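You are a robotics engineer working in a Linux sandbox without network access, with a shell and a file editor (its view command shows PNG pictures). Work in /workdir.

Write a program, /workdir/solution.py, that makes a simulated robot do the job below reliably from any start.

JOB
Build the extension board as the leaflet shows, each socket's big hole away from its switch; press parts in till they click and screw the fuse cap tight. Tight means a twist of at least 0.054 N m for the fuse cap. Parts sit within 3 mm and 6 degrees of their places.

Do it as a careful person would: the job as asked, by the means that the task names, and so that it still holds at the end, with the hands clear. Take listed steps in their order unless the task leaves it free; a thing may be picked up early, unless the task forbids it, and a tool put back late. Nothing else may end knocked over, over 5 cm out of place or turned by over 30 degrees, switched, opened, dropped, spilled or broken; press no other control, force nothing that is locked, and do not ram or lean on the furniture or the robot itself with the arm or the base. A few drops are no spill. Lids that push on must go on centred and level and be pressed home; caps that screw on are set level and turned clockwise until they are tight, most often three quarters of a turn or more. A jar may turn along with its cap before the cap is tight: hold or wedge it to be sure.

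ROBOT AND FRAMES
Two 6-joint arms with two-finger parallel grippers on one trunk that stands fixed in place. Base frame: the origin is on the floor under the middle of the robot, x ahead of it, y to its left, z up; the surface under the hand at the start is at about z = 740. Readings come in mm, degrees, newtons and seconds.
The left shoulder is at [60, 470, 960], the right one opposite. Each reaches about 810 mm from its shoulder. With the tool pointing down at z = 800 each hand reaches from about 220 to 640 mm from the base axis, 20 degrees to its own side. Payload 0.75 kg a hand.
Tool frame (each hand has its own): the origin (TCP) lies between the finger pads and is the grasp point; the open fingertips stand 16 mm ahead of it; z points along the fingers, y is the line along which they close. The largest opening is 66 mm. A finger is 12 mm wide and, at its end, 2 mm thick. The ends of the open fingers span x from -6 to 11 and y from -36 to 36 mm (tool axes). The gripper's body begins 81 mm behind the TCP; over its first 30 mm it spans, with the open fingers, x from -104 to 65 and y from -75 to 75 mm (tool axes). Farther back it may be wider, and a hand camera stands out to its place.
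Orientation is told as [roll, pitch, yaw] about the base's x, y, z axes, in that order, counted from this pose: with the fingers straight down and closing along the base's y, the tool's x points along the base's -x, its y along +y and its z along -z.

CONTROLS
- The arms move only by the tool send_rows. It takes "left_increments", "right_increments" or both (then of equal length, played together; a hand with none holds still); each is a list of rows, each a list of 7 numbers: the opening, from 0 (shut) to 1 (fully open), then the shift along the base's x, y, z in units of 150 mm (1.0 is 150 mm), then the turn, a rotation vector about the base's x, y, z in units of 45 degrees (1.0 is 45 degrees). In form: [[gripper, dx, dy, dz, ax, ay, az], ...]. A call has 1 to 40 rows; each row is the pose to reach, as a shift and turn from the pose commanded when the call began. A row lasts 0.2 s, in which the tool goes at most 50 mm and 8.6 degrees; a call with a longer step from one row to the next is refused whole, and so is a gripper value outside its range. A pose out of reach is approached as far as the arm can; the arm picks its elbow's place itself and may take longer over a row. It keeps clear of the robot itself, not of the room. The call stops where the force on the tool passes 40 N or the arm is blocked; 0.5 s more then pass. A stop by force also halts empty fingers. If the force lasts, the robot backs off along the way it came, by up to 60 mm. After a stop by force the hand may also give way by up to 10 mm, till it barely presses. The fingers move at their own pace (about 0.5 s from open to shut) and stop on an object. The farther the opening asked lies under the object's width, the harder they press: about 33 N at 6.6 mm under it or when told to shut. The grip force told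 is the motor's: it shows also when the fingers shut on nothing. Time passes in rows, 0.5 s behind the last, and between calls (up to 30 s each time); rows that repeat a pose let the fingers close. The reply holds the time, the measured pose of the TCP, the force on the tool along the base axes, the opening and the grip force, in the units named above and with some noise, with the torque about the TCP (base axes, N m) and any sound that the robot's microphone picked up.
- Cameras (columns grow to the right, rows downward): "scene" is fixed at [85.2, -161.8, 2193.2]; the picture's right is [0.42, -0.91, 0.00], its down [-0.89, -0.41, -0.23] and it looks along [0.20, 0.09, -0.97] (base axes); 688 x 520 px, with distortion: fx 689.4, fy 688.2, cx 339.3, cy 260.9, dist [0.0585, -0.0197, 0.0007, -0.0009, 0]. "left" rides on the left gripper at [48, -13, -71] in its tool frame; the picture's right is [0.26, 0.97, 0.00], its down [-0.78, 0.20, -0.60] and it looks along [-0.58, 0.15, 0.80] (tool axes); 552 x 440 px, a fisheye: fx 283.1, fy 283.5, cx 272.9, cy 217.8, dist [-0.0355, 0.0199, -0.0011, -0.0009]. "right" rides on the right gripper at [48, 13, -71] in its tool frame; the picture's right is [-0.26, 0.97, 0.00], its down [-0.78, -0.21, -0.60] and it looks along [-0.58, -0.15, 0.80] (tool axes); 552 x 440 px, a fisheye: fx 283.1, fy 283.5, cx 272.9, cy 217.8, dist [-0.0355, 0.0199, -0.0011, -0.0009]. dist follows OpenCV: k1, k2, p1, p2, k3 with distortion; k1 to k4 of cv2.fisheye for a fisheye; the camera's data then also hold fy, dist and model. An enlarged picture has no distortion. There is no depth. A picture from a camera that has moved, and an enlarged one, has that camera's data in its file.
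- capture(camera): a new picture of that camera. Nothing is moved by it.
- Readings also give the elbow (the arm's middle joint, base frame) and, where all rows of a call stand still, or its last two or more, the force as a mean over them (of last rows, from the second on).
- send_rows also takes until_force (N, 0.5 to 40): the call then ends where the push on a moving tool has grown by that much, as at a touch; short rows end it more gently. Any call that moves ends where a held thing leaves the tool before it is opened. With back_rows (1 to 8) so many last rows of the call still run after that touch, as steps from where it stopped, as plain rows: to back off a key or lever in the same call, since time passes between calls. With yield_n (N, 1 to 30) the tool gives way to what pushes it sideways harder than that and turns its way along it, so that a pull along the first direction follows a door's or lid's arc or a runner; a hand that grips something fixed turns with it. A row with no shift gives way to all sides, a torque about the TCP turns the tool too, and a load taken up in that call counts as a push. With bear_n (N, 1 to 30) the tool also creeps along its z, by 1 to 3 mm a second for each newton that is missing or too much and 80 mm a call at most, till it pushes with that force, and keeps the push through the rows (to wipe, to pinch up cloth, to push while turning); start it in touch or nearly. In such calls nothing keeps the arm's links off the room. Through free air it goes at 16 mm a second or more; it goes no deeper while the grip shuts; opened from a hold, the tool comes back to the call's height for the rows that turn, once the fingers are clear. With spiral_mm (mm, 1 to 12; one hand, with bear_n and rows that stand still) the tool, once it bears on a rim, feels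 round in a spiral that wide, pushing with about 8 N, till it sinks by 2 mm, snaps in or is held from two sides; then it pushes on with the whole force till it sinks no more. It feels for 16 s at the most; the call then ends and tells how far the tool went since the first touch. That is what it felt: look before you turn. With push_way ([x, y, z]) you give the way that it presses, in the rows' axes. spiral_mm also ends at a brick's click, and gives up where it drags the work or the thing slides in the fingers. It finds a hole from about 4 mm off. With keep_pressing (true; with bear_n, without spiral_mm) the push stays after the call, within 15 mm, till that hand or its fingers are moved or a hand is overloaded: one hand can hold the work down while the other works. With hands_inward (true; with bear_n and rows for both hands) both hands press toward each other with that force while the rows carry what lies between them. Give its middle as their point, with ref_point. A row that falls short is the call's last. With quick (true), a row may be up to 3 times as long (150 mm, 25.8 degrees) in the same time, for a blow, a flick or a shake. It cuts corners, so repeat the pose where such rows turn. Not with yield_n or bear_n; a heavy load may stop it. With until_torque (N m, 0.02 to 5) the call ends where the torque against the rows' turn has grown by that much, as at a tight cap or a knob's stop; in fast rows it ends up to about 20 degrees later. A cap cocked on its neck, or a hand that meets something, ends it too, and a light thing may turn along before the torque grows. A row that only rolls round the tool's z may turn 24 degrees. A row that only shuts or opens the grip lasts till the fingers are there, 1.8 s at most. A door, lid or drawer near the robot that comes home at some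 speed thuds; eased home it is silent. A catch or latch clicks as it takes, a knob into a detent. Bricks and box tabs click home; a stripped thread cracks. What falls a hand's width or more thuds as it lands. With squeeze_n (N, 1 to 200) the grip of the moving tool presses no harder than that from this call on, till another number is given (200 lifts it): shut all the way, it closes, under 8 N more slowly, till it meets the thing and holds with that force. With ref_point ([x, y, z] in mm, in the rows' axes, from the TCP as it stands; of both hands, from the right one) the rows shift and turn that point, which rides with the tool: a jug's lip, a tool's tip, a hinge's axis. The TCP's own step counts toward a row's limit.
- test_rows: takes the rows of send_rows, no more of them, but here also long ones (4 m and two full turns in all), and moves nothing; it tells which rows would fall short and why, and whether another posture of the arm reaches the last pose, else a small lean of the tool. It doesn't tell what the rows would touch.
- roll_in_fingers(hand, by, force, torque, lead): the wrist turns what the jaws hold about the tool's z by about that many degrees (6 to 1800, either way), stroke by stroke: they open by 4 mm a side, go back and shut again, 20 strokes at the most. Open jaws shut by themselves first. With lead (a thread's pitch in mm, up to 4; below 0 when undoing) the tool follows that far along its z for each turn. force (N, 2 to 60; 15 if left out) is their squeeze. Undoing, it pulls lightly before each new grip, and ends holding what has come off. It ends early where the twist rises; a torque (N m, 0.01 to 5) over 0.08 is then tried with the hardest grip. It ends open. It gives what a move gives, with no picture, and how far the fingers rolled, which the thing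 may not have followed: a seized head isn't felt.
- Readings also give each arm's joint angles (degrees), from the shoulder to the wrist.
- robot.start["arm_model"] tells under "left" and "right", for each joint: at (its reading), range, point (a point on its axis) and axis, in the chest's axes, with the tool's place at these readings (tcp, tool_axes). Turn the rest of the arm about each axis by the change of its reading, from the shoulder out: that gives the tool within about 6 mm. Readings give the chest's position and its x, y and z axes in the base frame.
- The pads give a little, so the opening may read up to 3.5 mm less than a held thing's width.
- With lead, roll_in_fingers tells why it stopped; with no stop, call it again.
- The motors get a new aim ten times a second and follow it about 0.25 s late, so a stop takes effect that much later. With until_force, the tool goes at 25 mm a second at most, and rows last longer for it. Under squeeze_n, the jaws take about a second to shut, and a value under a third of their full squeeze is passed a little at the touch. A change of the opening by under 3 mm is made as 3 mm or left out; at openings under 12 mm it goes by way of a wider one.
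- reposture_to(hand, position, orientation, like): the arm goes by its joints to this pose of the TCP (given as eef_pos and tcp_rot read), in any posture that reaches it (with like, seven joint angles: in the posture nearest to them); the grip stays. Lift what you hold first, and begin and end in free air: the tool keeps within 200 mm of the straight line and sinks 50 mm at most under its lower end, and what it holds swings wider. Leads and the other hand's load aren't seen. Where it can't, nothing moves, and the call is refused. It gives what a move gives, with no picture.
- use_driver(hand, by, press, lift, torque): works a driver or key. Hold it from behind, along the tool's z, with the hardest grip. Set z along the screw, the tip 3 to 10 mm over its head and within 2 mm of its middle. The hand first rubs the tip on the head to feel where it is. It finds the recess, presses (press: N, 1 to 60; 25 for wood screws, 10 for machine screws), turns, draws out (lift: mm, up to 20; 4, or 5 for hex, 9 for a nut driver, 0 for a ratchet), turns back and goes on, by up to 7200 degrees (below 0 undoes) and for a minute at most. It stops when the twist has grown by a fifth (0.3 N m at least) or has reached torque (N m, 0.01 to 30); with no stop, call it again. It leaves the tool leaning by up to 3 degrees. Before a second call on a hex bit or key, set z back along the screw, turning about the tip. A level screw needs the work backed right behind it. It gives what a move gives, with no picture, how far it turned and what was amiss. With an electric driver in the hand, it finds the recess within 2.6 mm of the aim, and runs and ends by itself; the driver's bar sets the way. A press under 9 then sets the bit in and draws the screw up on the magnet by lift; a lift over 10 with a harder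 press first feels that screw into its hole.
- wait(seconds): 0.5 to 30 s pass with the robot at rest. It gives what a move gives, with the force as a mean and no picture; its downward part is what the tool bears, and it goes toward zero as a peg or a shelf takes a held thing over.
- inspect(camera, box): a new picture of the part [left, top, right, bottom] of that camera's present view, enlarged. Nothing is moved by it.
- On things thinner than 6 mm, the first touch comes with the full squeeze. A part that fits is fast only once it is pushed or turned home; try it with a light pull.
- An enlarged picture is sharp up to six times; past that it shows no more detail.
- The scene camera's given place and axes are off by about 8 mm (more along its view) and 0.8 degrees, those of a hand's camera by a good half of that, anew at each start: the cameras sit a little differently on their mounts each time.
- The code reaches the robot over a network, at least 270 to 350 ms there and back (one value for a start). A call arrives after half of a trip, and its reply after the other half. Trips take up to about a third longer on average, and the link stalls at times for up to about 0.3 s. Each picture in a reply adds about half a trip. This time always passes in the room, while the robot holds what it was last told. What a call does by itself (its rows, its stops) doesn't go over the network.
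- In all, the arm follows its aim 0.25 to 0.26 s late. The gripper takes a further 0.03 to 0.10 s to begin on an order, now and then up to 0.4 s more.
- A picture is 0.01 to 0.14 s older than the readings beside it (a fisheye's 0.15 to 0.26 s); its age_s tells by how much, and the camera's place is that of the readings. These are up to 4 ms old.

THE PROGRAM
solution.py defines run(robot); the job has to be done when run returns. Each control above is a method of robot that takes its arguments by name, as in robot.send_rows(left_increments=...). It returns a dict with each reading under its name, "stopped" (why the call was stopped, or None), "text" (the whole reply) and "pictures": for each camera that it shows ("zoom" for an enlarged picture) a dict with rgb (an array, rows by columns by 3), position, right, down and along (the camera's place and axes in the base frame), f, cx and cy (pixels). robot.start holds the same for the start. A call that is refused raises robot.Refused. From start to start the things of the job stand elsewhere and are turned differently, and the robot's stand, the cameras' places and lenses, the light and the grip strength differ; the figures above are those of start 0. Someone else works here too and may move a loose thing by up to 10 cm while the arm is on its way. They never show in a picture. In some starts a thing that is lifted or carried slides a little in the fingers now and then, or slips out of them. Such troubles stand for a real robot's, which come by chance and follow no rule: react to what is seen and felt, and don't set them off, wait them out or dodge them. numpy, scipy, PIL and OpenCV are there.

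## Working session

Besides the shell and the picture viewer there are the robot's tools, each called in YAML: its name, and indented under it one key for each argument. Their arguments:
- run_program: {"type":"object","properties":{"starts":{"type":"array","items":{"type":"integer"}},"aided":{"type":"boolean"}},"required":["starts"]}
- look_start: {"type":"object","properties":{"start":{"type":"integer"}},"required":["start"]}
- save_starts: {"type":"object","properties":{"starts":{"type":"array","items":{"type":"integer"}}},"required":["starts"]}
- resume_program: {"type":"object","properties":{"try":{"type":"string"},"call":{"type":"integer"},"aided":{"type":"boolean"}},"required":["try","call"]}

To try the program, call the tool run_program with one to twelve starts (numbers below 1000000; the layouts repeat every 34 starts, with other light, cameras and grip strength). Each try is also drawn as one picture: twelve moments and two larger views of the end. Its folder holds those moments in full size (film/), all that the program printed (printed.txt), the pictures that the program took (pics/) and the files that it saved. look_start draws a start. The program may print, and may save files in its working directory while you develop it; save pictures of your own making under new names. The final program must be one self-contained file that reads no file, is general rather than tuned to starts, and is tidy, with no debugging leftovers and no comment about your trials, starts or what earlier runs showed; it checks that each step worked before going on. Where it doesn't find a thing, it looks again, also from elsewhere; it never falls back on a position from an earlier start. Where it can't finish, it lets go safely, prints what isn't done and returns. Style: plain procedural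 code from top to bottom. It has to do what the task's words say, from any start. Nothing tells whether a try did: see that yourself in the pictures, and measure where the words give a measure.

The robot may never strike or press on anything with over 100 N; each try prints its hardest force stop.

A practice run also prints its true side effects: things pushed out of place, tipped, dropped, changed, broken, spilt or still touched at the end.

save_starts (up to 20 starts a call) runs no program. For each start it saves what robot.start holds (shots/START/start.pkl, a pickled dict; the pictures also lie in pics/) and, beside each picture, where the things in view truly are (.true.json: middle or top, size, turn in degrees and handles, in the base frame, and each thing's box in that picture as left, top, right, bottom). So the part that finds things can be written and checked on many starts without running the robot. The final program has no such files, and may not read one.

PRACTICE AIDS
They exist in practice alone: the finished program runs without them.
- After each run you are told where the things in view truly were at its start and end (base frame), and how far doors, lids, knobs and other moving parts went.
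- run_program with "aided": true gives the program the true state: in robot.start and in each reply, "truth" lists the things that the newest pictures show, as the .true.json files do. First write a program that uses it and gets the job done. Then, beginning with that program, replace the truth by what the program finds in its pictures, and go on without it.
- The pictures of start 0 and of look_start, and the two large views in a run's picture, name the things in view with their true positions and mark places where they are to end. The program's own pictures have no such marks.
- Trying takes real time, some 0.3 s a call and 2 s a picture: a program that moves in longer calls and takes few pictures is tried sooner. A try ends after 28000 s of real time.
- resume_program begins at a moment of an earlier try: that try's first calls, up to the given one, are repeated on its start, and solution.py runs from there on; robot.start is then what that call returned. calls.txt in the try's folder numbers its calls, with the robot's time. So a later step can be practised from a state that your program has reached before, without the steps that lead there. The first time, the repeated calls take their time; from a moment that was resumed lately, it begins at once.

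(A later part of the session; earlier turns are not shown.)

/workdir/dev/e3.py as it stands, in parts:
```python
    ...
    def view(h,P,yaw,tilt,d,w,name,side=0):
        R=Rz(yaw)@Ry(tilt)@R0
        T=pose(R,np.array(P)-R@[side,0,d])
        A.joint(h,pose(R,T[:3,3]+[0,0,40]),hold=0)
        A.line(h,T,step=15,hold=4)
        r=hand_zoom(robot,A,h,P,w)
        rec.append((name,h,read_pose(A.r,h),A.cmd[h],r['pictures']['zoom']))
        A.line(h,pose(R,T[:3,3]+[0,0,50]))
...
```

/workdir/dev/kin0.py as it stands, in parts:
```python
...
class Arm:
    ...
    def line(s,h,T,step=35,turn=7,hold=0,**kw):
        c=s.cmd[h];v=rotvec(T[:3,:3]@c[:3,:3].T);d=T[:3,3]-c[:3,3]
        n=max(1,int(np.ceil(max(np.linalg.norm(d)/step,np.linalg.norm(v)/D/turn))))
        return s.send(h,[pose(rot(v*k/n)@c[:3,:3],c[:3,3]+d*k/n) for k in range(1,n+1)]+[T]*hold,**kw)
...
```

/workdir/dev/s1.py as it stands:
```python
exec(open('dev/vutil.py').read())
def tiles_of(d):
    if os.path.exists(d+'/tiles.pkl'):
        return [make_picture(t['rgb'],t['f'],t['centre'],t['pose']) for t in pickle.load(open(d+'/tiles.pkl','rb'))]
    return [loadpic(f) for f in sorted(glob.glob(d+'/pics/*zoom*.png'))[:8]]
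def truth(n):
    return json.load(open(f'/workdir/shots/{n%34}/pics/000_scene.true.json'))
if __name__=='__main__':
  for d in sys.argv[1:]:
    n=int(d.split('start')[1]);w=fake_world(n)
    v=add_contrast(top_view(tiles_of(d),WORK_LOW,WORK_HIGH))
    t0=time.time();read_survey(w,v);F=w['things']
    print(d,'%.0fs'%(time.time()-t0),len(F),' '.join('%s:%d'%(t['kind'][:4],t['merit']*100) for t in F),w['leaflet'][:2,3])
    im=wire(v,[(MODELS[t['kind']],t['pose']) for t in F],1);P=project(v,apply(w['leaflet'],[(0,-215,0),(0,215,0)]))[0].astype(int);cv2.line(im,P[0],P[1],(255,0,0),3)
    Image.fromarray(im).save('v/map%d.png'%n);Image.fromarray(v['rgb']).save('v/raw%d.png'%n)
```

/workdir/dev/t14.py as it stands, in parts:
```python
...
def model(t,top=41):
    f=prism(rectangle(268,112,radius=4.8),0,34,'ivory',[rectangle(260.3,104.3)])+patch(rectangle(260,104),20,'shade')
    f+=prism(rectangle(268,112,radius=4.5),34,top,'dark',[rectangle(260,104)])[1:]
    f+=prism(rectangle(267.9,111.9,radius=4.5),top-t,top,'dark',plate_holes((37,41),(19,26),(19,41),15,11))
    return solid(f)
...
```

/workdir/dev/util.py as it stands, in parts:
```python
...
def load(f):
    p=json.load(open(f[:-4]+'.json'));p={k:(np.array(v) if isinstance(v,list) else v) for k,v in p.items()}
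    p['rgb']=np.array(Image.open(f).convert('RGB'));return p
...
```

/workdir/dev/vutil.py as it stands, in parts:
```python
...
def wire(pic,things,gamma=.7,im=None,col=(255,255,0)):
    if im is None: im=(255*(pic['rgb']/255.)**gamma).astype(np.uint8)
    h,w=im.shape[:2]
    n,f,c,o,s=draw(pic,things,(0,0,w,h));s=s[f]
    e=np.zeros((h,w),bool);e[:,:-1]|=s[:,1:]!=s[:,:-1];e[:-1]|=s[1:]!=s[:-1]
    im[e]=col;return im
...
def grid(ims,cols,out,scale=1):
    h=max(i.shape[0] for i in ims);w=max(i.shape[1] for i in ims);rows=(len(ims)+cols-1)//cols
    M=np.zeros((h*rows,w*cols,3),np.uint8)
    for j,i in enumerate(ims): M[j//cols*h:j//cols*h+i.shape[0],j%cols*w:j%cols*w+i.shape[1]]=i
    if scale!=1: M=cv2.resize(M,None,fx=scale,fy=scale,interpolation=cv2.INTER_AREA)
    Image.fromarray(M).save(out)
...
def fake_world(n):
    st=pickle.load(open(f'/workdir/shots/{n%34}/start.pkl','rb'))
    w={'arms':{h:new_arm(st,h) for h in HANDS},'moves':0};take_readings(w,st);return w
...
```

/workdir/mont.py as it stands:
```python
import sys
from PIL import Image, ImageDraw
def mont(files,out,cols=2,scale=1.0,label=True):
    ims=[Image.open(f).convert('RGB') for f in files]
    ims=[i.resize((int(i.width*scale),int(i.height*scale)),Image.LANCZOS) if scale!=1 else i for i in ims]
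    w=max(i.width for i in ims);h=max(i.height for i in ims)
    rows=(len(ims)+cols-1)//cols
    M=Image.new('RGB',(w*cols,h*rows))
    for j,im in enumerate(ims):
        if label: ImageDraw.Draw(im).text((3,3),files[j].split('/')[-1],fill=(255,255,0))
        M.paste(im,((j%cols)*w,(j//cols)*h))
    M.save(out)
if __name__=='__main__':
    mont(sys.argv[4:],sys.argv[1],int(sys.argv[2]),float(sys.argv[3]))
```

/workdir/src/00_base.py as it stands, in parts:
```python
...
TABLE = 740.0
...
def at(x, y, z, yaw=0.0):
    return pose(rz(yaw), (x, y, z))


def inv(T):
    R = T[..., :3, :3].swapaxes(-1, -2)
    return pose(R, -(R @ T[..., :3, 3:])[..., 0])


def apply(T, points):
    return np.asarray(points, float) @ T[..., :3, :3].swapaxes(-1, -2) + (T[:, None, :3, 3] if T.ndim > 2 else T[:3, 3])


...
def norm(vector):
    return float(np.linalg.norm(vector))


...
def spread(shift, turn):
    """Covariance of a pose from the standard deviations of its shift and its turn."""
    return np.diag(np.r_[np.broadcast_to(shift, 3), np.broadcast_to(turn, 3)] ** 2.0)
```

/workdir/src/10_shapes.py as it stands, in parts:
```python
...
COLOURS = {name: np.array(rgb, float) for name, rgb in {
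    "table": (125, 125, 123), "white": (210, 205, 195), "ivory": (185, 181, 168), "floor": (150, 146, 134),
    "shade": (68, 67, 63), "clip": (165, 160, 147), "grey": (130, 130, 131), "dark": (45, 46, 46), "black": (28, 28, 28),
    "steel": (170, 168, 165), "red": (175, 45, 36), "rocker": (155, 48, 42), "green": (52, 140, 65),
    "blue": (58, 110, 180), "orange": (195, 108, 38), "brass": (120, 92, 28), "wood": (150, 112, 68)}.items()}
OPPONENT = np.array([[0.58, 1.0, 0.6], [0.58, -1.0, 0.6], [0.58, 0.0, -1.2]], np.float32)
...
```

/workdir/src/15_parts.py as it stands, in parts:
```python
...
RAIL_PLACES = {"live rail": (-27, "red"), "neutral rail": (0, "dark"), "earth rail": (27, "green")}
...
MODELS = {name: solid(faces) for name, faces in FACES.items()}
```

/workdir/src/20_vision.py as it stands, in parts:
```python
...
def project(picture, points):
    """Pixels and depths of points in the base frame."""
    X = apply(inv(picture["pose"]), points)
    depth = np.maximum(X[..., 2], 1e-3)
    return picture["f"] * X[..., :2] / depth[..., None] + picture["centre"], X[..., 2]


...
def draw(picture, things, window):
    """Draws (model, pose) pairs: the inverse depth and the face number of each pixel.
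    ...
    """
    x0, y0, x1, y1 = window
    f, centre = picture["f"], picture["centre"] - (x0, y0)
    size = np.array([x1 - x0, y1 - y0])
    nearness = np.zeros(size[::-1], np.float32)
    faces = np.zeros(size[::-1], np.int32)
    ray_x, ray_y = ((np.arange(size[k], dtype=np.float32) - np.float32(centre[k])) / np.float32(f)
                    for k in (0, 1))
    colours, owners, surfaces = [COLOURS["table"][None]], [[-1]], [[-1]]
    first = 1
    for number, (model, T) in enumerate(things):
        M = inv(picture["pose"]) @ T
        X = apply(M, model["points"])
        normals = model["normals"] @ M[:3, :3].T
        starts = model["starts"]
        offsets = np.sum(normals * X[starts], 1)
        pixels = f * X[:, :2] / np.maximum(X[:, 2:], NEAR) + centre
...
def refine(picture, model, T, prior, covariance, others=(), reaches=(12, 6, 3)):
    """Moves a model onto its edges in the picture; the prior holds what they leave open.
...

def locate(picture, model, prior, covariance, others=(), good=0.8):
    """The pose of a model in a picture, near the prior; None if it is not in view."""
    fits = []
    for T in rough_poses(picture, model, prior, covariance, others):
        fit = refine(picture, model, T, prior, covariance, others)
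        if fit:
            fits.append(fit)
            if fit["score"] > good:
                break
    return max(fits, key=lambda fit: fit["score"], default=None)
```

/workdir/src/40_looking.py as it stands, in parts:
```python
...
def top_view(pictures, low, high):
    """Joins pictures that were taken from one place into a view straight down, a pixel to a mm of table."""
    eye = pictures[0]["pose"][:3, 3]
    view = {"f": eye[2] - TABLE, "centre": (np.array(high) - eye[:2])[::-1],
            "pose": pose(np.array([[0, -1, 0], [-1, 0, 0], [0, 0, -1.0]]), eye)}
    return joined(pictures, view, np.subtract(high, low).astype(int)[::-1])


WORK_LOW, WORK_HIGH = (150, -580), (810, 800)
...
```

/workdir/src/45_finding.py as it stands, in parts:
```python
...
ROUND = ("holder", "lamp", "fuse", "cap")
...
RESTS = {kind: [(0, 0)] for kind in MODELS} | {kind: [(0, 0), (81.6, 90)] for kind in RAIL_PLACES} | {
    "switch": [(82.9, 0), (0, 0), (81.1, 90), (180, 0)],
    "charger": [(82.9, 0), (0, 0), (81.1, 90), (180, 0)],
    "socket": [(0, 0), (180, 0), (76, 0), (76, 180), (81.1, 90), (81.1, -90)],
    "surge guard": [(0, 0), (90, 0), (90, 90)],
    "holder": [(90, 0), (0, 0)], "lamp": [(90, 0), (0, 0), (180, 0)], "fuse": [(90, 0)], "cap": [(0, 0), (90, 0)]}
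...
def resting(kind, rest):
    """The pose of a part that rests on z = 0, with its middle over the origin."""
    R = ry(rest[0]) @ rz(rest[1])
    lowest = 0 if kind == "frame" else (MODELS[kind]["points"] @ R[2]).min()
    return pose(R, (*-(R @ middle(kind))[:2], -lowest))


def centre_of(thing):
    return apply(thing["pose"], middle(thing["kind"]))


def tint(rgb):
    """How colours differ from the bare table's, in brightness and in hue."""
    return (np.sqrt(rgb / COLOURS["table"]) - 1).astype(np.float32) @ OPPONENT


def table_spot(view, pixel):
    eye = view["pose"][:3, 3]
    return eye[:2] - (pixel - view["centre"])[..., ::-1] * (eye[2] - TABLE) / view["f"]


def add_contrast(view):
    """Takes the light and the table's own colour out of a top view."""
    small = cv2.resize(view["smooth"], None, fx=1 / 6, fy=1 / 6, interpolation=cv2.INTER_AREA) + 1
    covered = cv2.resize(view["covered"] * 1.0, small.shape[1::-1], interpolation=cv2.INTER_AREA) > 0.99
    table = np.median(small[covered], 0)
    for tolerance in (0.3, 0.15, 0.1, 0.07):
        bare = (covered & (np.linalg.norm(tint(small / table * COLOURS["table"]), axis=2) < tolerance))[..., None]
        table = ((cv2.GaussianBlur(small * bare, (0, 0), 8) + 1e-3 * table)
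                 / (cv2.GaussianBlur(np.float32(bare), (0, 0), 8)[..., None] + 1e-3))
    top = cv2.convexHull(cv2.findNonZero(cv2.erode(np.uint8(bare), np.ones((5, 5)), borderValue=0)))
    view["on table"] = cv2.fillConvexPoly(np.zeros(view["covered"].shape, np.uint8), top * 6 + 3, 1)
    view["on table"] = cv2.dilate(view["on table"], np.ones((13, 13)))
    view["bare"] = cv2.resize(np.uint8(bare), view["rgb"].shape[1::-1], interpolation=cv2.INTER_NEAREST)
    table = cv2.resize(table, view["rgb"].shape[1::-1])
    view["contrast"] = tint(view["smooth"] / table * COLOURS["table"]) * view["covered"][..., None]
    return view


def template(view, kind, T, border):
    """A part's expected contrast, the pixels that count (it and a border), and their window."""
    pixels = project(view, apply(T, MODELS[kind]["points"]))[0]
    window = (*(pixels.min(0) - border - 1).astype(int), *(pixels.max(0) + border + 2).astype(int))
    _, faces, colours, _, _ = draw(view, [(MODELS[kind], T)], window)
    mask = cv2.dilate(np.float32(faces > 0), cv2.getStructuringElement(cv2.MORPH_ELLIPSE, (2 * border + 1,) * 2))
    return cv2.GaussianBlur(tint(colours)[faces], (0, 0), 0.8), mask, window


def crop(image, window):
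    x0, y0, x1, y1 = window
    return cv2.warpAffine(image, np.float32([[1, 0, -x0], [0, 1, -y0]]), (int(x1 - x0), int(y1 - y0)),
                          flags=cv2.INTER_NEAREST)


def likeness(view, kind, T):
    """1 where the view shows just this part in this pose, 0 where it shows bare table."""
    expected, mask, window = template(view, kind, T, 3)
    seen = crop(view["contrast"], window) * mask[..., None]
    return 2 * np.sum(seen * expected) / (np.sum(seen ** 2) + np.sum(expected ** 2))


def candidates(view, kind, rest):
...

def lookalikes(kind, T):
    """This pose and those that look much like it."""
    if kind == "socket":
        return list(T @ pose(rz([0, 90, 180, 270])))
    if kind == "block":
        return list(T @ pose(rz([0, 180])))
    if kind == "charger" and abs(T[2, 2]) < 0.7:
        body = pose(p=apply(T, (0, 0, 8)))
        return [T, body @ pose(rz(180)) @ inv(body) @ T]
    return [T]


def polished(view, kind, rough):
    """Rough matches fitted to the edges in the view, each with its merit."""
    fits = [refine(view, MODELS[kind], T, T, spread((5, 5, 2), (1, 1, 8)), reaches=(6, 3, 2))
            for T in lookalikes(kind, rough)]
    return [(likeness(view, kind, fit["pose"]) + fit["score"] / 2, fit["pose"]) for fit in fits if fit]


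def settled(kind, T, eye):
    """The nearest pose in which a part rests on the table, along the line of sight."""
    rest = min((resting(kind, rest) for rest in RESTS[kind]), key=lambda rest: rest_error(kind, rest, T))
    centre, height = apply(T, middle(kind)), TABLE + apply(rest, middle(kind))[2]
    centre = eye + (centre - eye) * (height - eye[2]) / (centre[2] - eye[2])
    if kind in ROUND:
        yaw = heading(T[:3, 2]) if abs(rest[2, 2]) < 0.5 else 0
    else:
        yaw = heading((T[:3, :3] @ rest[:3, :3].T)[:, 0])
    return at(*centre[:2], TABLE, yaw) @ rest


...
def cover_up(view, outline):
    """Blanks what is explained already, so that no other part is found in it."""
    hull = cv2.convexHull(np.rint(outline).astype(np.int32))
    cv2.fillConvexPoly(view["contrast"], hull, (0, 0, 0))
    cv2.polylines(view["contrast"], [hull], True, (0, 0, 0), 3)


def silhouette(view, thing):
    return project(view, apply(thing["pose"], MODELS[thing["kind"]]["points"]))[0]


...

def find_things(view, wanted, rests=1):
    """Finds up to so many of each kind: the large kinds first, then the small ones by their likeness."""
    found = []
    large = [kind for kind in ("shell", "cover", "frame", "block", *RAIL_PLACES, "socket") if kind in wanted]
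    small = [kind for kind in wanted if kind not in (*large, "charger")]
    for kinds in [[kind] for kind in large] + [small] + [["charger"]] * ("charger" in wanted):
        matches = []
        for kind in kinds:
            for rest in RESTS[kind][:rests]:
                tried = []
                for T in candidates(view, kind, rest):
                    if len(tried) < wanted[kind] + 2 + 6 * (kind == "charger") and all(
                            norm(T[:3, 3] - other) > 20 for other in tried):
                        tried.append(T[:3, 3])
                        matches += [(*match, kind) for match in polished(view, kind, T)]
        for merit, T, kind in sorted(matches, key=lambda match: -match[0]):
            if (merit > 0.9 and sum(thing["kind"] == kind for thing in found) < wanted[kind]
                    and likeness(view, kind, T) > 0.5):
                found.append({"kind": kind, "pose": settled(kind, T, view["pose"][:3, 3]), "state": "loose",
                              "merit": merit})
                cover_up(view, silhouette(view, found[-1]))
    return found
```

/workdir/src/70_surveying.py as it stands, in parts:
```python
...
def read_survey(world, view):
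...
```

View /workdir/v/m.png

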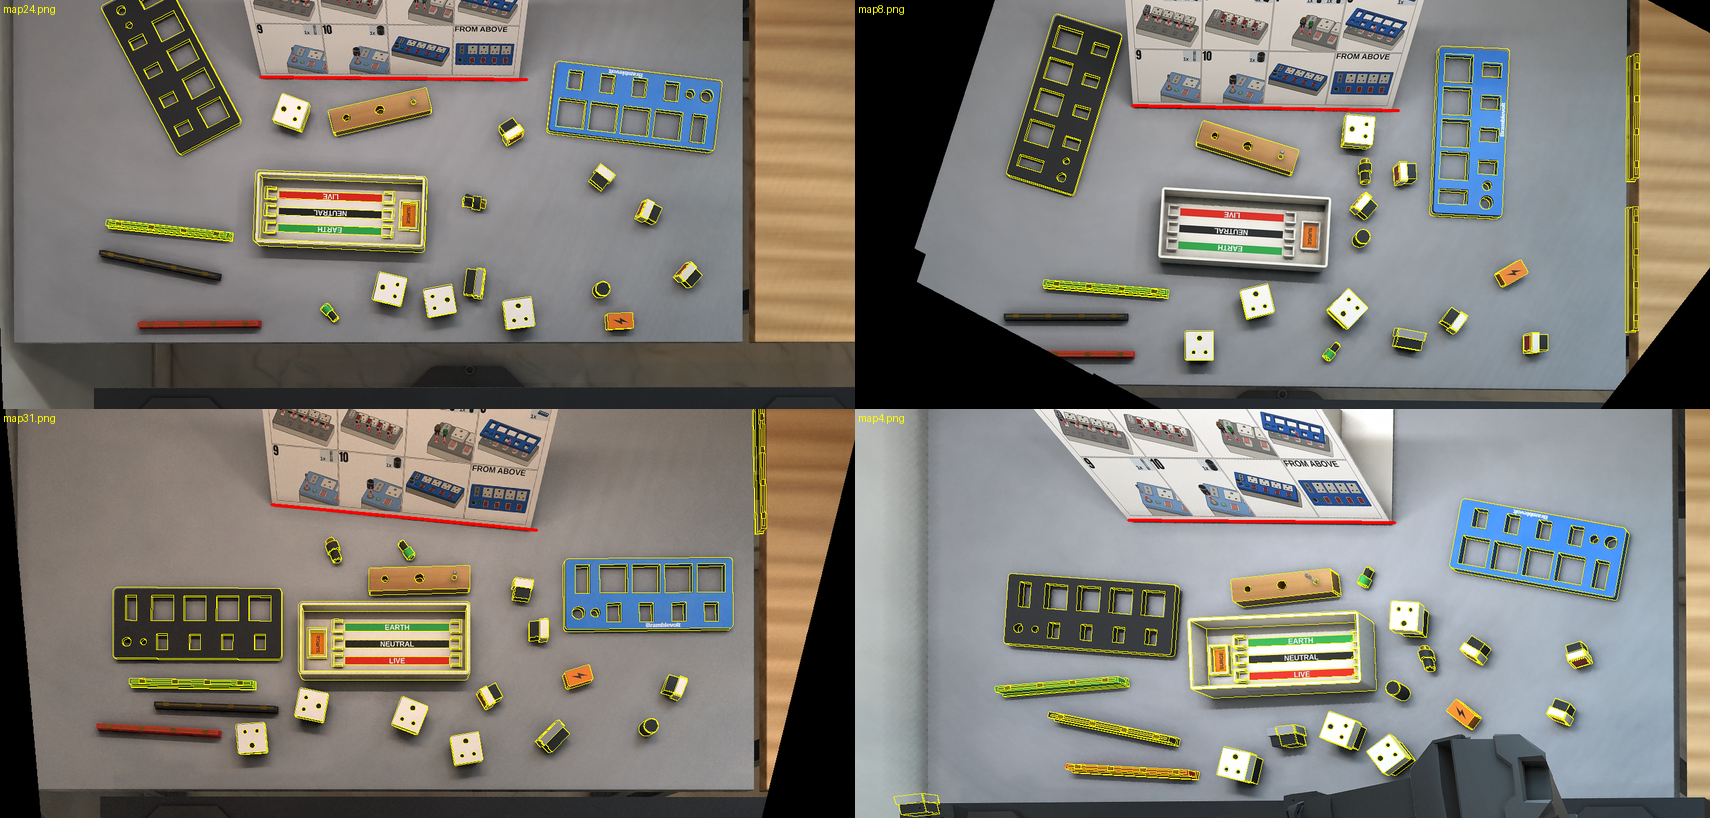

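```bash
cd /workdir && cat > dev/s2.py <<'EOF'
exec(open('dev/s1.py').read().split("if __name__")[0])
ims=[]
for d in sorted(glob.glob('runs/01[01]_*')):
    n=int(d.split('start')[1]);T=tiles_of(d)
    v=top_view(T,WORK_LOW,WORK_HIGH)
    tr={t['name']:t for f in glob.glob(f'shots/{n}/pics/*.true.json') for t in json.load(open(f))['things']}
    c=tr.get('charging module')
    print(n,c and (c['centre'],c['yaw'],c['tilt']),v['pose'][:3,3],T[0]['f'],T[0]['rgb'].shape)
    if c:
        u=project(v,np.array([c['centre']]))[0][0].astype(int)
        ims.append(cv2.resize(crop(v['rgb'],(*(u-55),*(u+55))),None,fx=2.5,fy=2.5,interpolation=cv2.INTER_CUBIC))
grid(ims,6,'v/m.png')
EOF
python3 dev/s2.py
```

```text
0 ([303.0, -91.0, 751.0], -168.0, 82) [  85.2 -161.8 2193.2] 1554.1 (516, 688, 3)
17 ([367.0, -75.0, 751.0], -143.0, 82) [ 125.9 -620.9 1376.7] 806.8 (516, 688, 3)
1 ([250.0, -77.0, 751.0], -134.0, 82) [ 188.2   -5.1 1867. ] 1194.8 (516, 688, 3)
11 ([329.0, -177.0, 751.0], 61.0, 82) [ 121.6  349.1 1885.1] 1580.6 (516, 688, 3)
14 ([286.0, 76.0, 751.0], -173.0, 82) [  59.9  -53.3 1850.6] 1164.1 (516, 688, 3)
24 ([346.0, 22.0, 751.0], 83.0, 82) [ 194.6   99.6 1903.2] 1574.1 (516, 688, 3)
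25 ([347.0, -240.0, 751.0], -48.0, 82) [ 128.1 -584.5 1540. ] 1057.2 (516, 688, 3)
31 ([284.0, -91.0, 751.0], -136.0, 82) [  45.9  168.1 1881.5] 1657.5 (516, 688, 3)
32 ([382.0, -154.0, 751.0], -34.0, 82) [ -30.1  -76.1 1878.5] 1565.0 (516, 688, 3)
4 ([302.0, 93.0, 751.0], -173.0, 82) [ -210.  -1095.5  2173.7] 1907.8 (516, 688, 3)
8 ([278.0, -109.0, 751.0], 170.0, 82) [ 145.7  250.6 1810.1] 1335.5 (516, 688, 3)
9 ([336.0, -147.0, 751.0], 44.0, 82) [ 190.2 -116.8 1901.1] 1336.5 (516, 688, 3)
```

View /workdir/v/m.png

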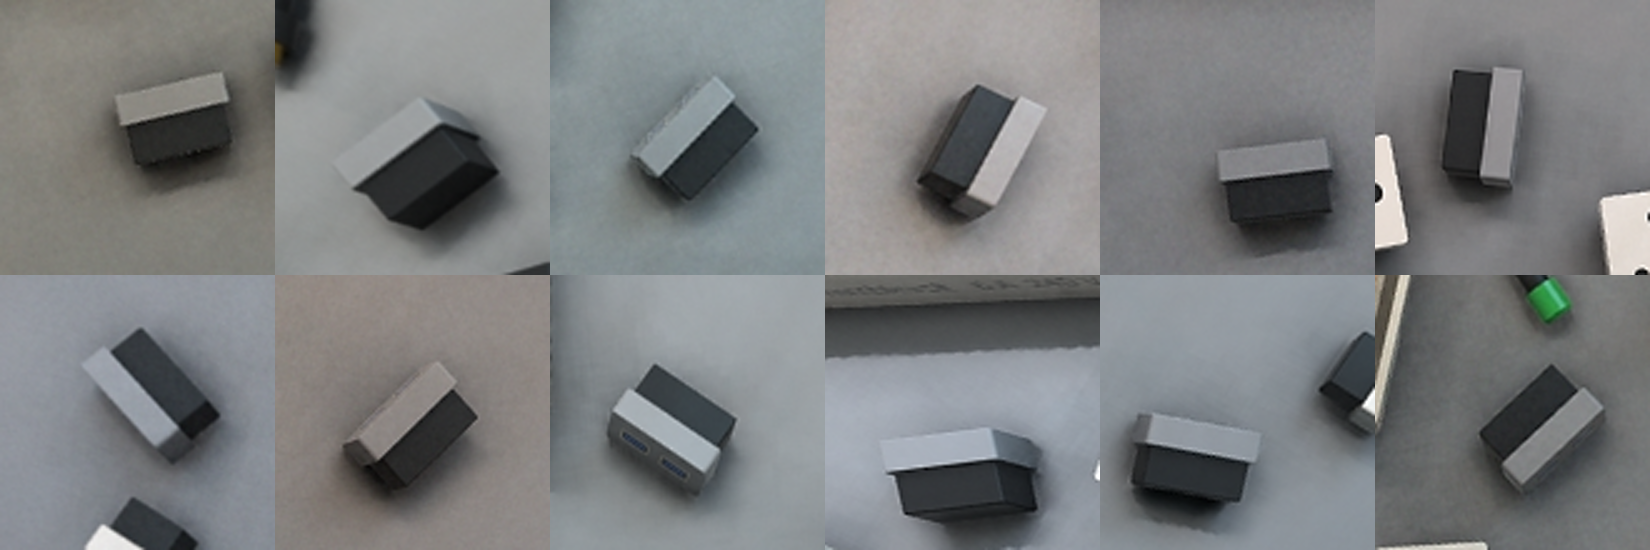

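```bash
cd /workdir && cat > dev/s3.py <<'EOF'
exec(open('dev/s1.py').read().split("if __name__")[0])
from collections import defaultdict
acc=defaultdict(list);lk=defaultdict(list)
names={tuple(v):k for k,v in COLOURS.items()}
for n in (0,17,1,11,14,25,32,4,9):
    d=glob.glob('runs/01[01]_start%d'%n)[0]
    v=add_contrast(top_view(tiles_of(d),WORK_LOW,WORK_HIGH));w=pickle.load(open(f'dev/world{n}.pkl','rb'))
    for t in w['things']:
        k=t['kind'];M=MODELS[k]
        f=locate(v,M,t['pose'],spread((3,3,1),(.5,.5,4)))
        if not f or f['score']<.4: continue
        lk[k].append((likeness(v,k,f['pose']),f['score']))
        _,_,win=template(v,k,f['pose'],14)
        _,faces,col,_,_=draw(v,[(M,f['pose'])],win);seen=crop(v['contrast'],win)
        rgb=(seen@np.linalg.inv(OPPONENT)+1)**2*COLOURS['table']
        dist=cv2.distanceTransform(np.uint8(faces==0),cv2.DIST_L2,3)
        for a,b in((2,4),(4,8),(8,13)): acc[k,'bg%d'%a,''].append(np.median(rgb[(dist>=a)&(dist<b)],0))
        for i in np.unique(faces)[1:]:
            m=cv2.erode(np.uint8(faces==i),np.ones((3,3)))>0
            if m.sum()>8:
                nz=M['normals'][i-1]@f['pose'][2,:3]
                acc[k,names[tuple(M['colours'][i-1])],'up' if nz>.7 else 'side'].append(np.median(rgb[m],0))
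for k in sorted(acc): print(k,np.median(acc[k],0).round(),len(acc[k]),np.std(np.mean(acc[k],1)).round(),COLOURS.get(k[1],''))
for k in lk: print(k,np.mean(lk[k],0),np.min(lk[k],0))
EOF
python3 dev/s3.py | grep -v "bg4\|bg8" | cut -c1-100
```

```text
('block', 'bg2', '') [99. 99. 98.] 9 6.0 
('block', 'wood', 'side') [59. 47. 34.] 15 12.0 [150. 112.  68.]
('block', 'wood', 'up') [143. 106.  66.] 9 1.0 [150. 112.  68.]
('cap', 'bg2', '') [107. 107. 106.] 9 3.0 
('cap', 'dark', 'side') [20. 22. 22.] 1 0.0 [45. 46. 46.]
('cap', 'dark', 'up') [45. 48. 49.] 9 5.0 [45. 46. 46.]
('charger', 'bg2', '') [ 99. 100. 100.] 8 7.0 
('charger', 'dark', 'side') [29. 29. 29.] 6 14.0 [45. 46. 46.]
('charger', 'dark', 'up') [46. 48. 49.] 8 8.0 [45. 46. 46.]
('charger', 'grey', 'side') [66. 65. 64.] 6 17.0 [130. 130. 131.]
('charger', 'grey', 'up') [133. 133. 132.] 8 8.0 [130. 130. 131.]
('cover', 'bg2', '') [93. 94. 94.] 9 3.0 
('cover', 'blue', 'side') [28. 38. 61.] 136 15.0 [ 58. 110. 180.]
('cover', 'blue', 'up') [ 58. 110. 175.] 9 3.0 [ 58. 110. 180.]
('earth rail', 'bg2', '') [102. 104. 101.] 9 5.0 
('earth rail', 'brass', 'up') [91. 88. 31.] 45 8.0 [120.  92.  28.]
('earth rail', 'green', 'side') [36. 71. 41.] 17 11.0 [ 52. 140.  65.]
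('earth rail', 'green', 'up') [ 59. 116.  62.] 16 27.0 [ 52. 140.  65.]
('frame', 'bg2', '') [82. 81. 80.] 9 7.0 
('frame', 'dark', 'side') [29. 29. 28.] 96 8.0 [45. 46. 46.]
('frame', 'dark', 'up') [43. 43. 43.] 9 1.0 [45. 46. 46.]
('holder', 'bg2', '') [105. 104. 102.] 9 8.0 
('holder', 'black', 'side') [21. 14.  4.] 1 0.0 [28. 28. 28.]
('holder', 'dark', 'side') [27. 27. 27.] 3 4.0 [45. 46. 46.]
('holder', 'dark', 'up') [42. 43. 44.] 3 7.0 [45. 46. 46.]
('lamp', 'bg2', '') [110. 110. 108.] 9 5.0 
('lamp', 'dark', 'side') [35. 35. 35.] 2 10.0 [45. 46. 46.]
('live rail', 'bg2', '') [102.  97.  96.] 9 2.0 
('live rail', 'brass', 'up') [120.  74.  28.] 45 6.0 [120.  92.  28.]
('live rail', 'red', 'side') [93. 28. 26.] 9 52.0 [175.  45.  36.]
('live rail', 'red', 'up') [148.  48.  36.] 17 25.0 [175.  45.  36.]
('neutral rail', 'bg2', '') [97. 97. 96.] 9 4.0 
('neutral rail', 'brass', 'up') [98. 77. 30.] 45 6.0 [120.  92.  28.]
('neutral rail', 'dark', 'side') [30. 30. 30.] 14 5.0 [45. 46. 46.]
('neutral rail', 'dark', 'up') [34. 34. 30.] 18 16.0 [45. 46. 46.]
('shell', 'bg2', '') [92. 92. 91.] 9 6.0 
('shell', 'clip', 'side') [90. 86. 79.] 44 16.0 [165. 160. 147.]
('shell', 'clip', 'up') [159. 156. 146.] 122 22.0 [165. 160. 147.]
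('shell', 'dark', 'up') [48. 48. 47.] 9 10.0 [45. 46. 46.]
('shell', 'floor', 'up') [163. 158. 145.] 9 5.0 [150. 146. 134.]
('shell', 'green', 'up') [ 54. 137.  68.] 9 3.0 [ 52. 140.  65.]
('shell', 'ivory', 'side') [102.  97.  85.] 33 20.0 [185. 181. 168.]
('shell', 'ivory', 'up') [173. 173. 165.] 9 7.0 [185. 181. 168.]
('shell', 'orange', 'up') [167.  92.  32.] 9 2.0 [195. 108.  38.]
('shell', 'red', 'up') [185.  47.  37.] 9 5.0 [175.  45.  36.]
('socket', 'bg2', '') [96. 96. 95.] 35 11.0 
('socket', 'black', 'up') [58. 57. 54.] 105 14.0 [28. 28. 28.]
('socket', 'dark', 'side') [21. 23. 23.] 19 8.0 [45. 46. 46.]
('socket', 'white', 'side') [100. 101.  96.] 34 27.0 [210. 205. 195.]
('socket', 'white', 'up') [213. 207. 196.] 35 10.0 [210. 205. 195.]
('surge guard', 'bg2', '') [104. 102.  98.] 9 7.0 
('surge guard', 'orange', 'side') [84. 46. 24.] 8 16.0 [195. 108.  38.]
('surge guard', 'orange', 'up') [198. 112.  40.] 9 4.0 [195. 108.  38.]
('switch', 'bg2', '') [103. 104. 101.] 35 5.0 
('switch', 'dark', 'side') [26. 27. 26.] 23 5.0 [45. 46. 46.]
('switch', 'dark', 'up') [45. 49. 50.] 35 7.0 [45. 46. 46.]
('switch', 'rocker', 'side') [70. 36. 32.] 21 12.0 [155.  48.  42.]
('switch', 'white', 'side') [91. 89. 81.] 25 14.0 [210. 205. 195.]
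('switch', 'white', 'up') [209. 202. 189.] 35 14.0 [210. 205. 195.]
shell [0.68 0.74] [0.65 0.65]
cover [0.92 0.86] [0.89 0.78]
frame [0.95 0.67] [0.92 0.47]
block [0.88 0.8 ] [0.83 0.7 ]
live rail [0.85 0.78] [0.79 0.69]
neutral rail [0.9 0.8] [0.88 0.62]
earth rail [0.87 0.82] [0.82 0.72]
socket [0.87 0.89] [0.8 0.7]
surge guard [0.92 0.89] [0.88 0.82]
lamp [0.93 0.83] [0.89 0.75]
switch [0.9  0.81] [0.84 0.67]
holder [0.93 0.75] [0.91 0.53]
cap [0.96 0.89] [0.95 0.87]
charger [0.9  0.77] [0.79 0.53]
```

```bash
cd /workdir && python3 - <<'EOF'
import re
def sub(f,a,b):
    s=open(f).read();assert s.count(a)==1,(f,a,s.count(a));open(f,'w').write(s.replace(a,b))
sub('src/10_shapes.py','''    "table": (125, 125, 123), "white": (210, 205, 195), "ivory": (185, 181, 168), "floor": (150, 146, 134),
    "shade": (68, 67, 63), "clip": (165, 160, 147), "grey": (130, 130, 131), "dark": (45, 46, 46), "black": (28, 28, 28),
    "steel": (170, 168, 165), "red": (175, 45, 36), "rocker": (155, 48, 42), "green": (52, 140, 65),
    "blue": (58, 110, 180), "orange": (195, 108, 38), "brass": (120, 92, 28), "wood": (150, 112, 68)}.items()}''',
'''    "table": (125, 125, 123), "shaded table": (103, 103, 102), "white": (210, 205, 195), "ivory": (185, 181, 168),
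    "floor": (156, 152, 140), "shade": (68, 67, 63), "clip": (165, 160, 147), "grey": (135, 135, 135),
    "dark": (45, 46, 46), "black": (28, 28, 28), "steel": (170, 168, 165), "red": (175, 45, 36),
    "rocker": (155, 48, 42), "green": (52, 140, 65), "blue": (58, 110, 180), "orange": (195, 108, 38),
    "brass": (120, 92, 28), "wood": (146, 108, 66)}.items()}''')
sub('src/20_vision.py','[COLOURS["table"][None]]','[COLOURS["shaded table"][None]]')
s=open('src/45_finding.py').read()
a=s.index('def add_contrast');b=s.index('def lookalikes')
s=s[:a]+'''def add_contrast(view):
    """Takes the light and the table's own colour out of a top view, and marks the table's top in it."""
    size = view["rgb"].shape[1::-1]
    small = cv2.resize(view["smooth"], None, fx=1 / 6, fy=1 / 6, interpolation=cv2.INTER_AREA) + 1
    covered = cv2.resize(view["covered"] * 1.0, small.shape[1::-1], interpolation=cv2.INTER_AREA) > 0.99
    table = np.median(small[covered], 0)
    for tolerance in (0.3, 0.15, 0.1, 0.07):
        bare = (covered & (np.linalg.norm(tint(small / table * COLOURS["table"]), axis=2) < tolerance))[..., None]
        table = ((cv2.GaussianBlur(small * bare, (0, 0), 8) + 1e-3 * table)
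                 / (cv2.GaussianBlur(np.float32(bare), (0, 0), 8)[..., None] + 1e-3))
    top = cv2.convexHull(cv2.findNonZero(cv2.morphologyEx(np.uint8(bare), cv2.MORPH_OPEN, np.ones((5, 5)))))
    view["on table"] = cv2.fillConvexPoly(np.zeros(size[::-1], np.uint8), top * 6 + 3, 1)
    view["contrast"] = tint(view["smooth"] / cv2.resize(table, size) * COLOURS["table"]) * view["covered"][..., None]
    return view


def template(view, model, T, border):
    """A part's expected contrast, the pixels that count (it and a border), and their window."""
    pixels = project(view, apply(T, model["points"]))[0]
    window = (*(pixels.min(0) - border - 1).astype(int), *(pixels.max(0) + border + 2).astype(int))
    _, faces, colours, _, _ = draw(view, [(model, T)], window)
    mask = cv2.dilate(np.float32(faces > 0), cv2.getStructuringElement(cv2.MORPH_ELLIPSE, (2 * border + 1,) * 2))
    return cv2.GaussianBlur(tint(colours)[faces], (0, 0), 0.8) * mask[..., None], mask, window


def crop(image, window):
    x0, y0, x1, y1 = window
    return cv2.warpAffine(image, np.float32([[1, 0, -x0], [0, 1, -y0]]), (int(x1 - x0), int(y1 - y0)),
                          flags=cv2.INTER_NEAREST)


def likeness(view, model, T):
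    """1 where the view shows just this part in this pose, 0 where it shows bare table."""
    expected, mask, window = template(view, model, T, 3)
    seen = crop(view["contrast"], window) * mask[..., None]
    expected *= np.maximum(crop(np.float32(view["covered"]), window), 0.5)[..., None]
    return 2 * np.sum(seen * expected) / (np.sum(seen ** 2) + np.sum(expected ** 2))


def candidates(view, model, rest, yaws):
    """Poses at which templates of a part in this resting pose match the view, the best first."""
    size = np.ptp(model["points"], axis=0)
    scale = 4 if size[1] > 100 else 3 if size[0] > 100 else 2
    contrast = cv2.resize(view["contrast"], None, fx=1 / scale, fy=1 / scale, interpolation=cv2.INTER_AREA)
    coarse = {"f": view["f"] / scale, "centre": (view["centre"] + 0.5) / scale - 0.5, "pose": view["pose"]}
    energy = (contrast ** 2).sum(2)
    allowed = cv2.resize(cv2.erode(view["on table"], np.ones((13, 13))), energy.shape[::-1],
                         interpolation=cv2.INTER_NEAREST)
    cell = int(coarse["f"] * min(8 / size[2], 0.5))
    found = []
    for v in range(0, energy.shape[0], cell):
        for u in range(0, energy.shape[1], cell):
            shape = np.array(energy[v:v + cell, u:u + cell].shape[::-1])
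            if (energy * allowed)[max(v - 8, 0):v + cell + 8, max(u - 8, 0):u + cell + 8].max() < 0.15:
                continue
            spot = table_spot(coarse, (u, v) + shape // 2)
            scores = []
            for yaw in yaws:
                expected, mask, window = template(coarse, model, at(*spot, TABLE, yaw) @ rest, 2)
                window = window + np.r_[-(shape // 2), shape - 1 - shape // 2]
                cross = cv2.matchTemplate(crop(contrast, window), expected, cv2.TM_CCORR)
                power = cv2.matchTemplate(crop(energy, window), mask, cv2.TM_CCORR)
                scores.append(2 * cross / (power + np.sum(expected ** 2)))
            best = np.max(scores, 0) * allowed[v:v + cell, u:u + cell]
            for row, column in np.argwhere((best > 0.4) & (best == cv2.dilate(best, np.ones((9, 9))))):
                spot = table_spot(coarse, np.array([u + column, v + row]))
                yaw = yaws[np.argmax([score[row, column] for score in scores])]
                found.append((best[row, column], at(*spot, TABLE, yaw) @ rest))
    return [T for _, T in sorted(found, key=lambda match: -match[0])]


'''+s[b:]
a=s.index('def polished');b=s.index('def settled')
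s=s[:a]+'''def matches(view, kind, model, rest, count):
    """The best few places of a part in a view, fitted to the edges there: (merit, pose) for each."""
    size = np.ptp(model["points"], axis=0)
    yaws = np.arange(0, 180 if kind in (*RAIL_PLACES, "surge guard") and rest[0] == 0 else 360,
                     360 if kind in ROUND and rest[0] % 180 == 0 else 15 if size[0] < 100 else 3 if size[1] < 20 else 6)
    tried = []
    for T in candidates(view, model, resting(kind, rest), yaws):
        if len(tried) < count and all(norm((T - other)[:3, 3]) > size[0] / 5 + 12 for other in tried):
            tried.append(T)
    fits = [refine(view, model, T, T, spread((5, 5, 2), (1, 1, 8)), reaches=(6, 3, 2))
            for rough in tried for T in lookalikes(kind, rough)]
    return [((likeness(view, model, fit["pose"]) + fit["score"]) / 2, fit["pose"]) for fit in fits if fit]


'''+s[b:]
a=s.index('def find_things')
s=s[:a]+'''def find_things(view, wanted, rests=1):
    """Finds up to so many of each kind, in so many ways of resting. Large kinds could hide small ones."""
    found = []
    for kinds in (["shell"], ["cover", "frame", "block"], [*RAIL_PLACES, "socket"],
                  ["surge guard", "switch", "holder", "lamp", "cap"], ["charger"], ["fuse"]):
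        ranked = [(*match, kind) for kind in kinds if wanted.get(kind) for rest in RESTS[kind][:rests]
                  for match in matches(view, kind, MODELS[kind], rest, wanted[kind] + 4)]
        for merit, T, kind in sorted(ranked, key=lambda match: -match[0]):
            if (merit > 0.6 and sum(thing["kind"] == kind for thing in found) < wanted[kind]
                    and likeness(view, MODELS[kind], T) > 0.55):
                found.append({"kind": kind, "pose": settled(kind, T, view["pose"][:3, 3]), "state": "loose",
                              "merit": merit})
                cover_up(view, silhouette(view, found[-1]))
    return found


'''
open('src/45_finding.py','w').write(s)
EOF
cat > dev/s4.py <<'EOF'
exec(open('dev/s1.py').read().split("if __name__")[0])
NAMES={'board shell':'shell','grid frame':'frame','socket module':'socket','switch module':'switch','charging module':'charger'}
for d in sys.argv[1:]:
    n=int(d.split('start')[1]);w=fake_world(n)
    v=add_contrast(top_view(tiles_of(d),WORK_LOW,WORK_HIGH))
    t0=time.time();read_survey(w,v);F=w['things']
    tr=truth(n)['things'];res=[]
    for t in tr:
        k=NAMES.get(t['name'],t['name']);c=[centre_of(f)[:2]-t['centre'][:2] for f in F if f['kind']==k]
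        if k in MODELS: res.append((k,np.array(t['centre'][:2]),min(c,key=norm) if c else np.array([999,999.])))
    E=np.array([r[2] for r in res]);m=np.median(E,0);ok=np.linalg.norm(E-m,axis=1)<15
    A=np.c_[np.array([r[1] for r in res]),np.ones(len(res))];E=E-A@np.linalg.lstsq(A[ok],E[ok],rcond=None)[0]
    print(d[5:],'%.0fs'%(time.time()-t0),len(F),'weak:',' '.join('%s:%d'%(t['kind'][:4],t['merit']*100) for t in F if t['merit']<.78),'BAD:',[(r[0],e.round().tolist()) for r,e in zip(res,E) if norm(e)>4],flush=True)
    im=wire(v,[(MODELS[t['kind']],t['pose']) for t in F],1);P=project(v,apply(w['leaflet'],[(0,-215,0),(0,215,0)]))[0].astype(int);cv2.line(im,P[0],P[1],(255,0,0),3)
    cv2.drawContours(im,cv2.findContours(v['on table'],cv2.RETR_LIST,cv2.CHAIN_APPROX_SIMPLE)[0],-1,(0,255,255),2)
    Image.fromarray(im).save('v/map%d.png'%n)
EOF
cat > dev/par.sh <<'EOF'
#!/bin/bash
s=$1; shift; a=(); b=(); i=0; for x in "$@"; do if ((i%2)); then b+=($x); else a+=($x); fi; i=$((i+1)); done
python3 $s "${a[@]}" > /tmp/a.txt 2>&1 & python3 $s "${b[@]}" > /tmp/b.txt 2>&1; wait; cat /tmp/a.txt /tmp/b.txt
EOF
chmod +x dev/par.sh; dev/par.sh dev/s4.py runs/01[01]_*
```

```text
010_start0 19s 20 weak: shel:73 BAD: []
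011_start1 25s 20 weak: shel:73 BAD: [('frame', [-4.0, -0.0])]
011_start14 25s 20 weak: shel:73 live:76 hold:77 BAD: []
011_start25 27s 20 weak: shel:73 fram:68 live:76 char:65 BAD: [('live rail', [1.0, 4.0]), ('switch', [25.0, -388.0]), ('charger', [-185.0, 933.0])]
011_start32 23s 20 weak: shel:70 swit:77 hold:75 BAD: []
011_start8 24s 19 weak: shel:74 neut:66 BAD: [('neutral rail', [-7.0, -1.0]), ('live rail', [1012.0, 986.0])]
010_start17 37s 20 weak: shel:67 fram:65 live:72 BAD: [('frame', [-5.0, -7.0])]
011_start11 22s 20 weak: shel:74 fram:75 live:71 BAD: []
011_start24 23s 20 weak: shel:70 hold:77 BAD: []
011_start31 23s 20 weak: shel:73 BAD: []
011_start4 17s 20 weak: char:65 BAD: [('switch', [66.0, -78.0]), ('charger', [-122.0, 476.0])]
011_start9 22s 20 weak: shel:77 BAD: []
```

```bash
cd /workdir && python3 mont.py v/m.png 2 0.62 v/map25.png v/map8.png v/map17.png v/map4.png
```

```text
(no output)
```

View /workdir/v/m.png

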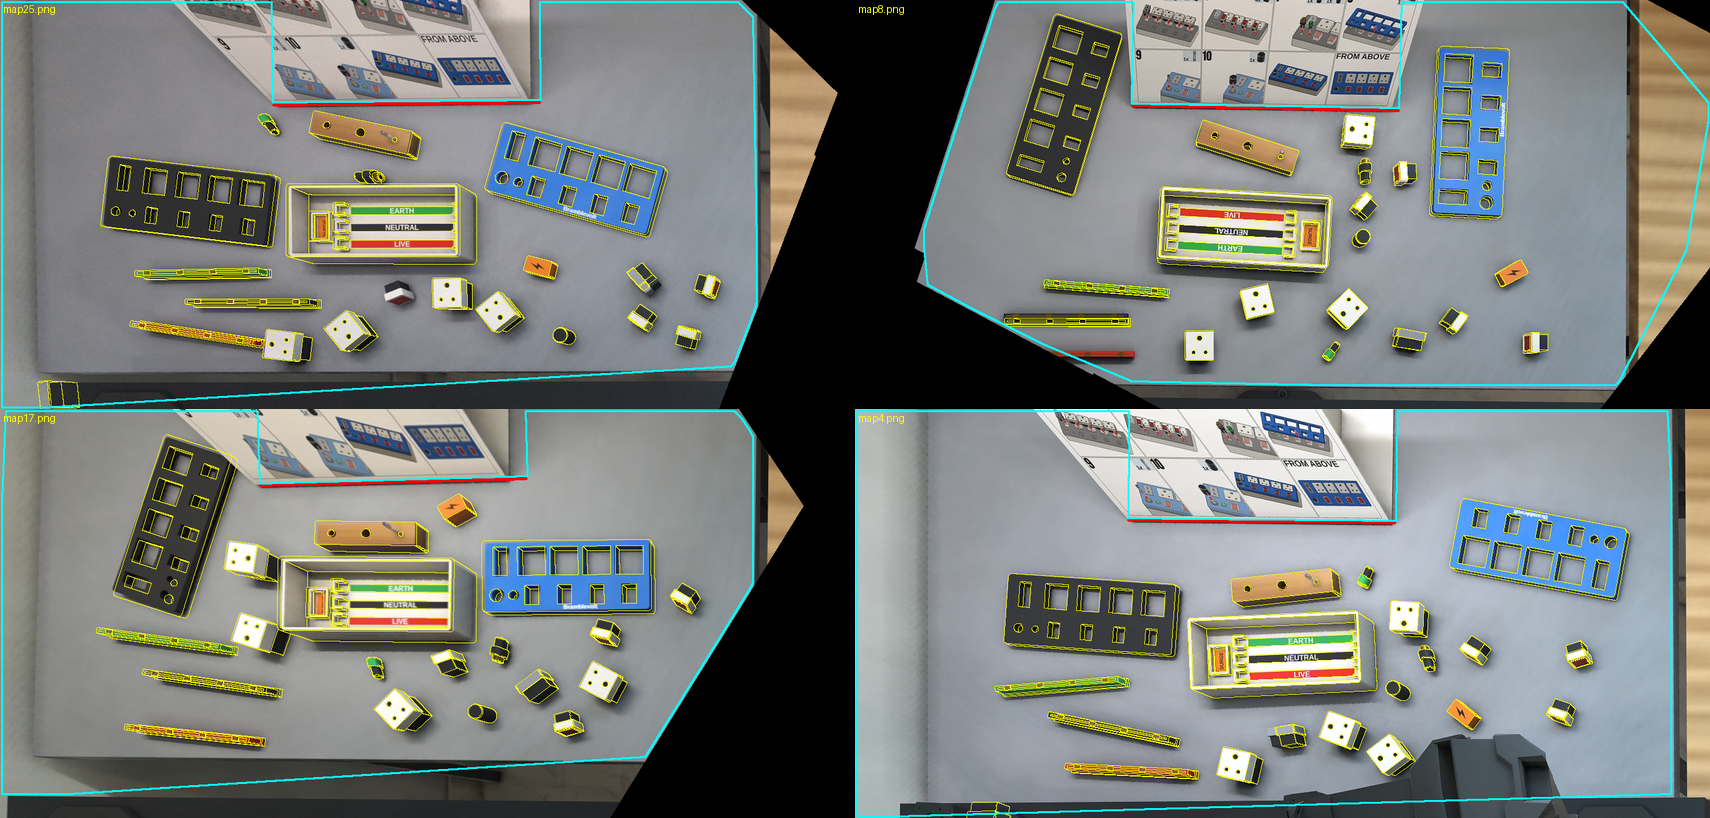

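```bash
cd /workdir && cat > dev/ed.py <<'EOF'
def sub(f,a,b):
    f='/workdir/src/'+f if '/' not in f else f
    s=open(f).read();assert s.count(a)==1,(f,a,s.count(a));open(f,'w').write(s.replace(a,b))
def between(f,a,b,new):
    f='/workdir/src/'+f if '/' not in f else f
    s=open(f).read();i=s.index(a);j=s.index(b,i+1) if b else len(s);open(f,'w').write(s[:i]+new+s[j:])
EOF
python3 - <<'EOF'
exec(open('dev/ed.py').read())
sub('45_finding.py','''"lamp", "cap"], ["charger"], ["fuse"]):''','''"charger", "lamp", "cap"], ["fuse"]):''')
sub('45_finding.py','''    table = np.median(small[covered], 0)
''','''    table = np.median(small[covered], 0)
    covered &= np.linalg.norm(tint(small / table * COLOURS["table"])[..., 1:], axis=2) < 0.1
''')
sub('45_finding.py','''    tried = []
    for T in candidates(view, model, resting(kind, rest), yaws):
        if len(tried) < count and all(norm((T - other)[:3, 3]) > size[0] / 5 + 12 for other in tried):
            tried.append(T)
    fits = [refine(view, model, T, T, spread((5, 5, 2), (1, 1, 8)), reaches=(6, 3, 2))
            for rough in tried for T in lookalikes(kind, rough)]
''','''    tried = []
    for T in candidates(view, model, resting(kind, rest), yaws):
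        if len(tried) < count and all(norm((T - other)[:3, 3]) > size[0] / 5 + 12 for other in tried):
            tried.append(T)
    fits = [locate(view, model, T, spread((3, 3, 1), (0.6, 0.6, 2))) if size[0] > 100
            else refine(view, model, T, T, spread((5, 5, 2), (1, 1, 8)), reaches=(6, 3, 2))
            for rough in tried for T in lookalikes(kind, rough)]
''')
sub('45_finding.py','merit > 0.6 and','merit > 0.63 and')
EOF
dev/par.sh dev/s4.py runs/01[01]_*
```

```text
010_start0 22s 20 weak: shel:64 BAD: []
011_start1 27s 20 weak: shel:74 BAD: [('frame', [-4.0, -0.0])]
011_start14 33s 20 weak: shel:66 hold:77 BAD: []
011_start25 36s 20 weak: shel:72 fram:76 BAD: []
011_start32 31s 20 weak: shel:67 swit:77 hold:75 BAD: []
011_start8 28s 20 weak: shel:69 live:77 BAD: []
010_start17 42s 20 weak: shel:67 fram:71 live:77 BAD: [('frame', [-3.0, -3.0])]
011_start11 31s 20 weak: shel:75 fram:77 live:75 BAD: [('frame', [-4.0, 1.0])]
011_start24 27s 20 weak: shel:65 hold:77 BAD: []
011_start31 27s 20 weak: shel:72 BAD: []
011_start4 24s 19 weak:  BAD: [('switch', [65.0, -78.0])]
011_start9 29s 20 weak:  BAD: []
```

```bash
cd /workdir && python3 - <<'EOF'
exec(open('dev/ed.py').read())
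sub('20_vision.py','def locate(picture, model, prior, covariance, others=(), good=0.8):','def locate(picture, model, prior, covariance, others=(), good=0.8, reaches=(12, 6, 3)):')
sub('20_vision.py','fit = refine(picture, model, T, prior, covariance, others)\n','fit = refine(picture, model, T, prior, covariance, others, reaches)\n')
sub('45_finding.py','spread((3, 3, 1), (0.6, 0.6, 2))) if','spread((3, 3, 1), (0.6, 0.6, 2)), reaches=(3, 2)) if')
sub('45_finding.py','merit > 0.63 and','merit > (0.55 if kind == "shell" else 0.63) and')
sub('45_finding.py','likeness(view, MODELS[kind], T) > 0.55','likeness(view, MODELS[kind], T) > 0.5')
EOF
dev/par.sh dev/s4.py runs/01[01]_*; python3 mont.py v/m.png 2 0.62 v/map11.png v/map8.png
```

```text
010_start0 20s 20 weak: shel:61 BAD: []
011_start1 22s 20 weak: shel:74 BAD: []
011_start14 26s 20 weak: shel:65 hold:77 BAD: []
011_start25 30s 20 weak: shel:68 fram:76 BAD: []
011_start32 28s 20 weak: shel:67 swit:77 hold:75 BAD: []
011_start8 27s 20 weak: shel:68 BAD: []
010_start17 37s 20 weak: shel:68 fram:66 live:73 BAD: [('live rail', [1.0, 5.0]), ('frame', [-3.0, -4.0])]
011_start11 25s 20 weak: shel:73 fram:76 BAD: []
011_start24 24s 20 weak: shel:65 hold:77 BAD: []
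011_start31 24s 20 weak: shel:69 BAD: []
011_start4 21s 19 weak:  BAD: [('switch', [65.0, -78.0])]
011_start9 27s 20 weak:  BAD: []
```

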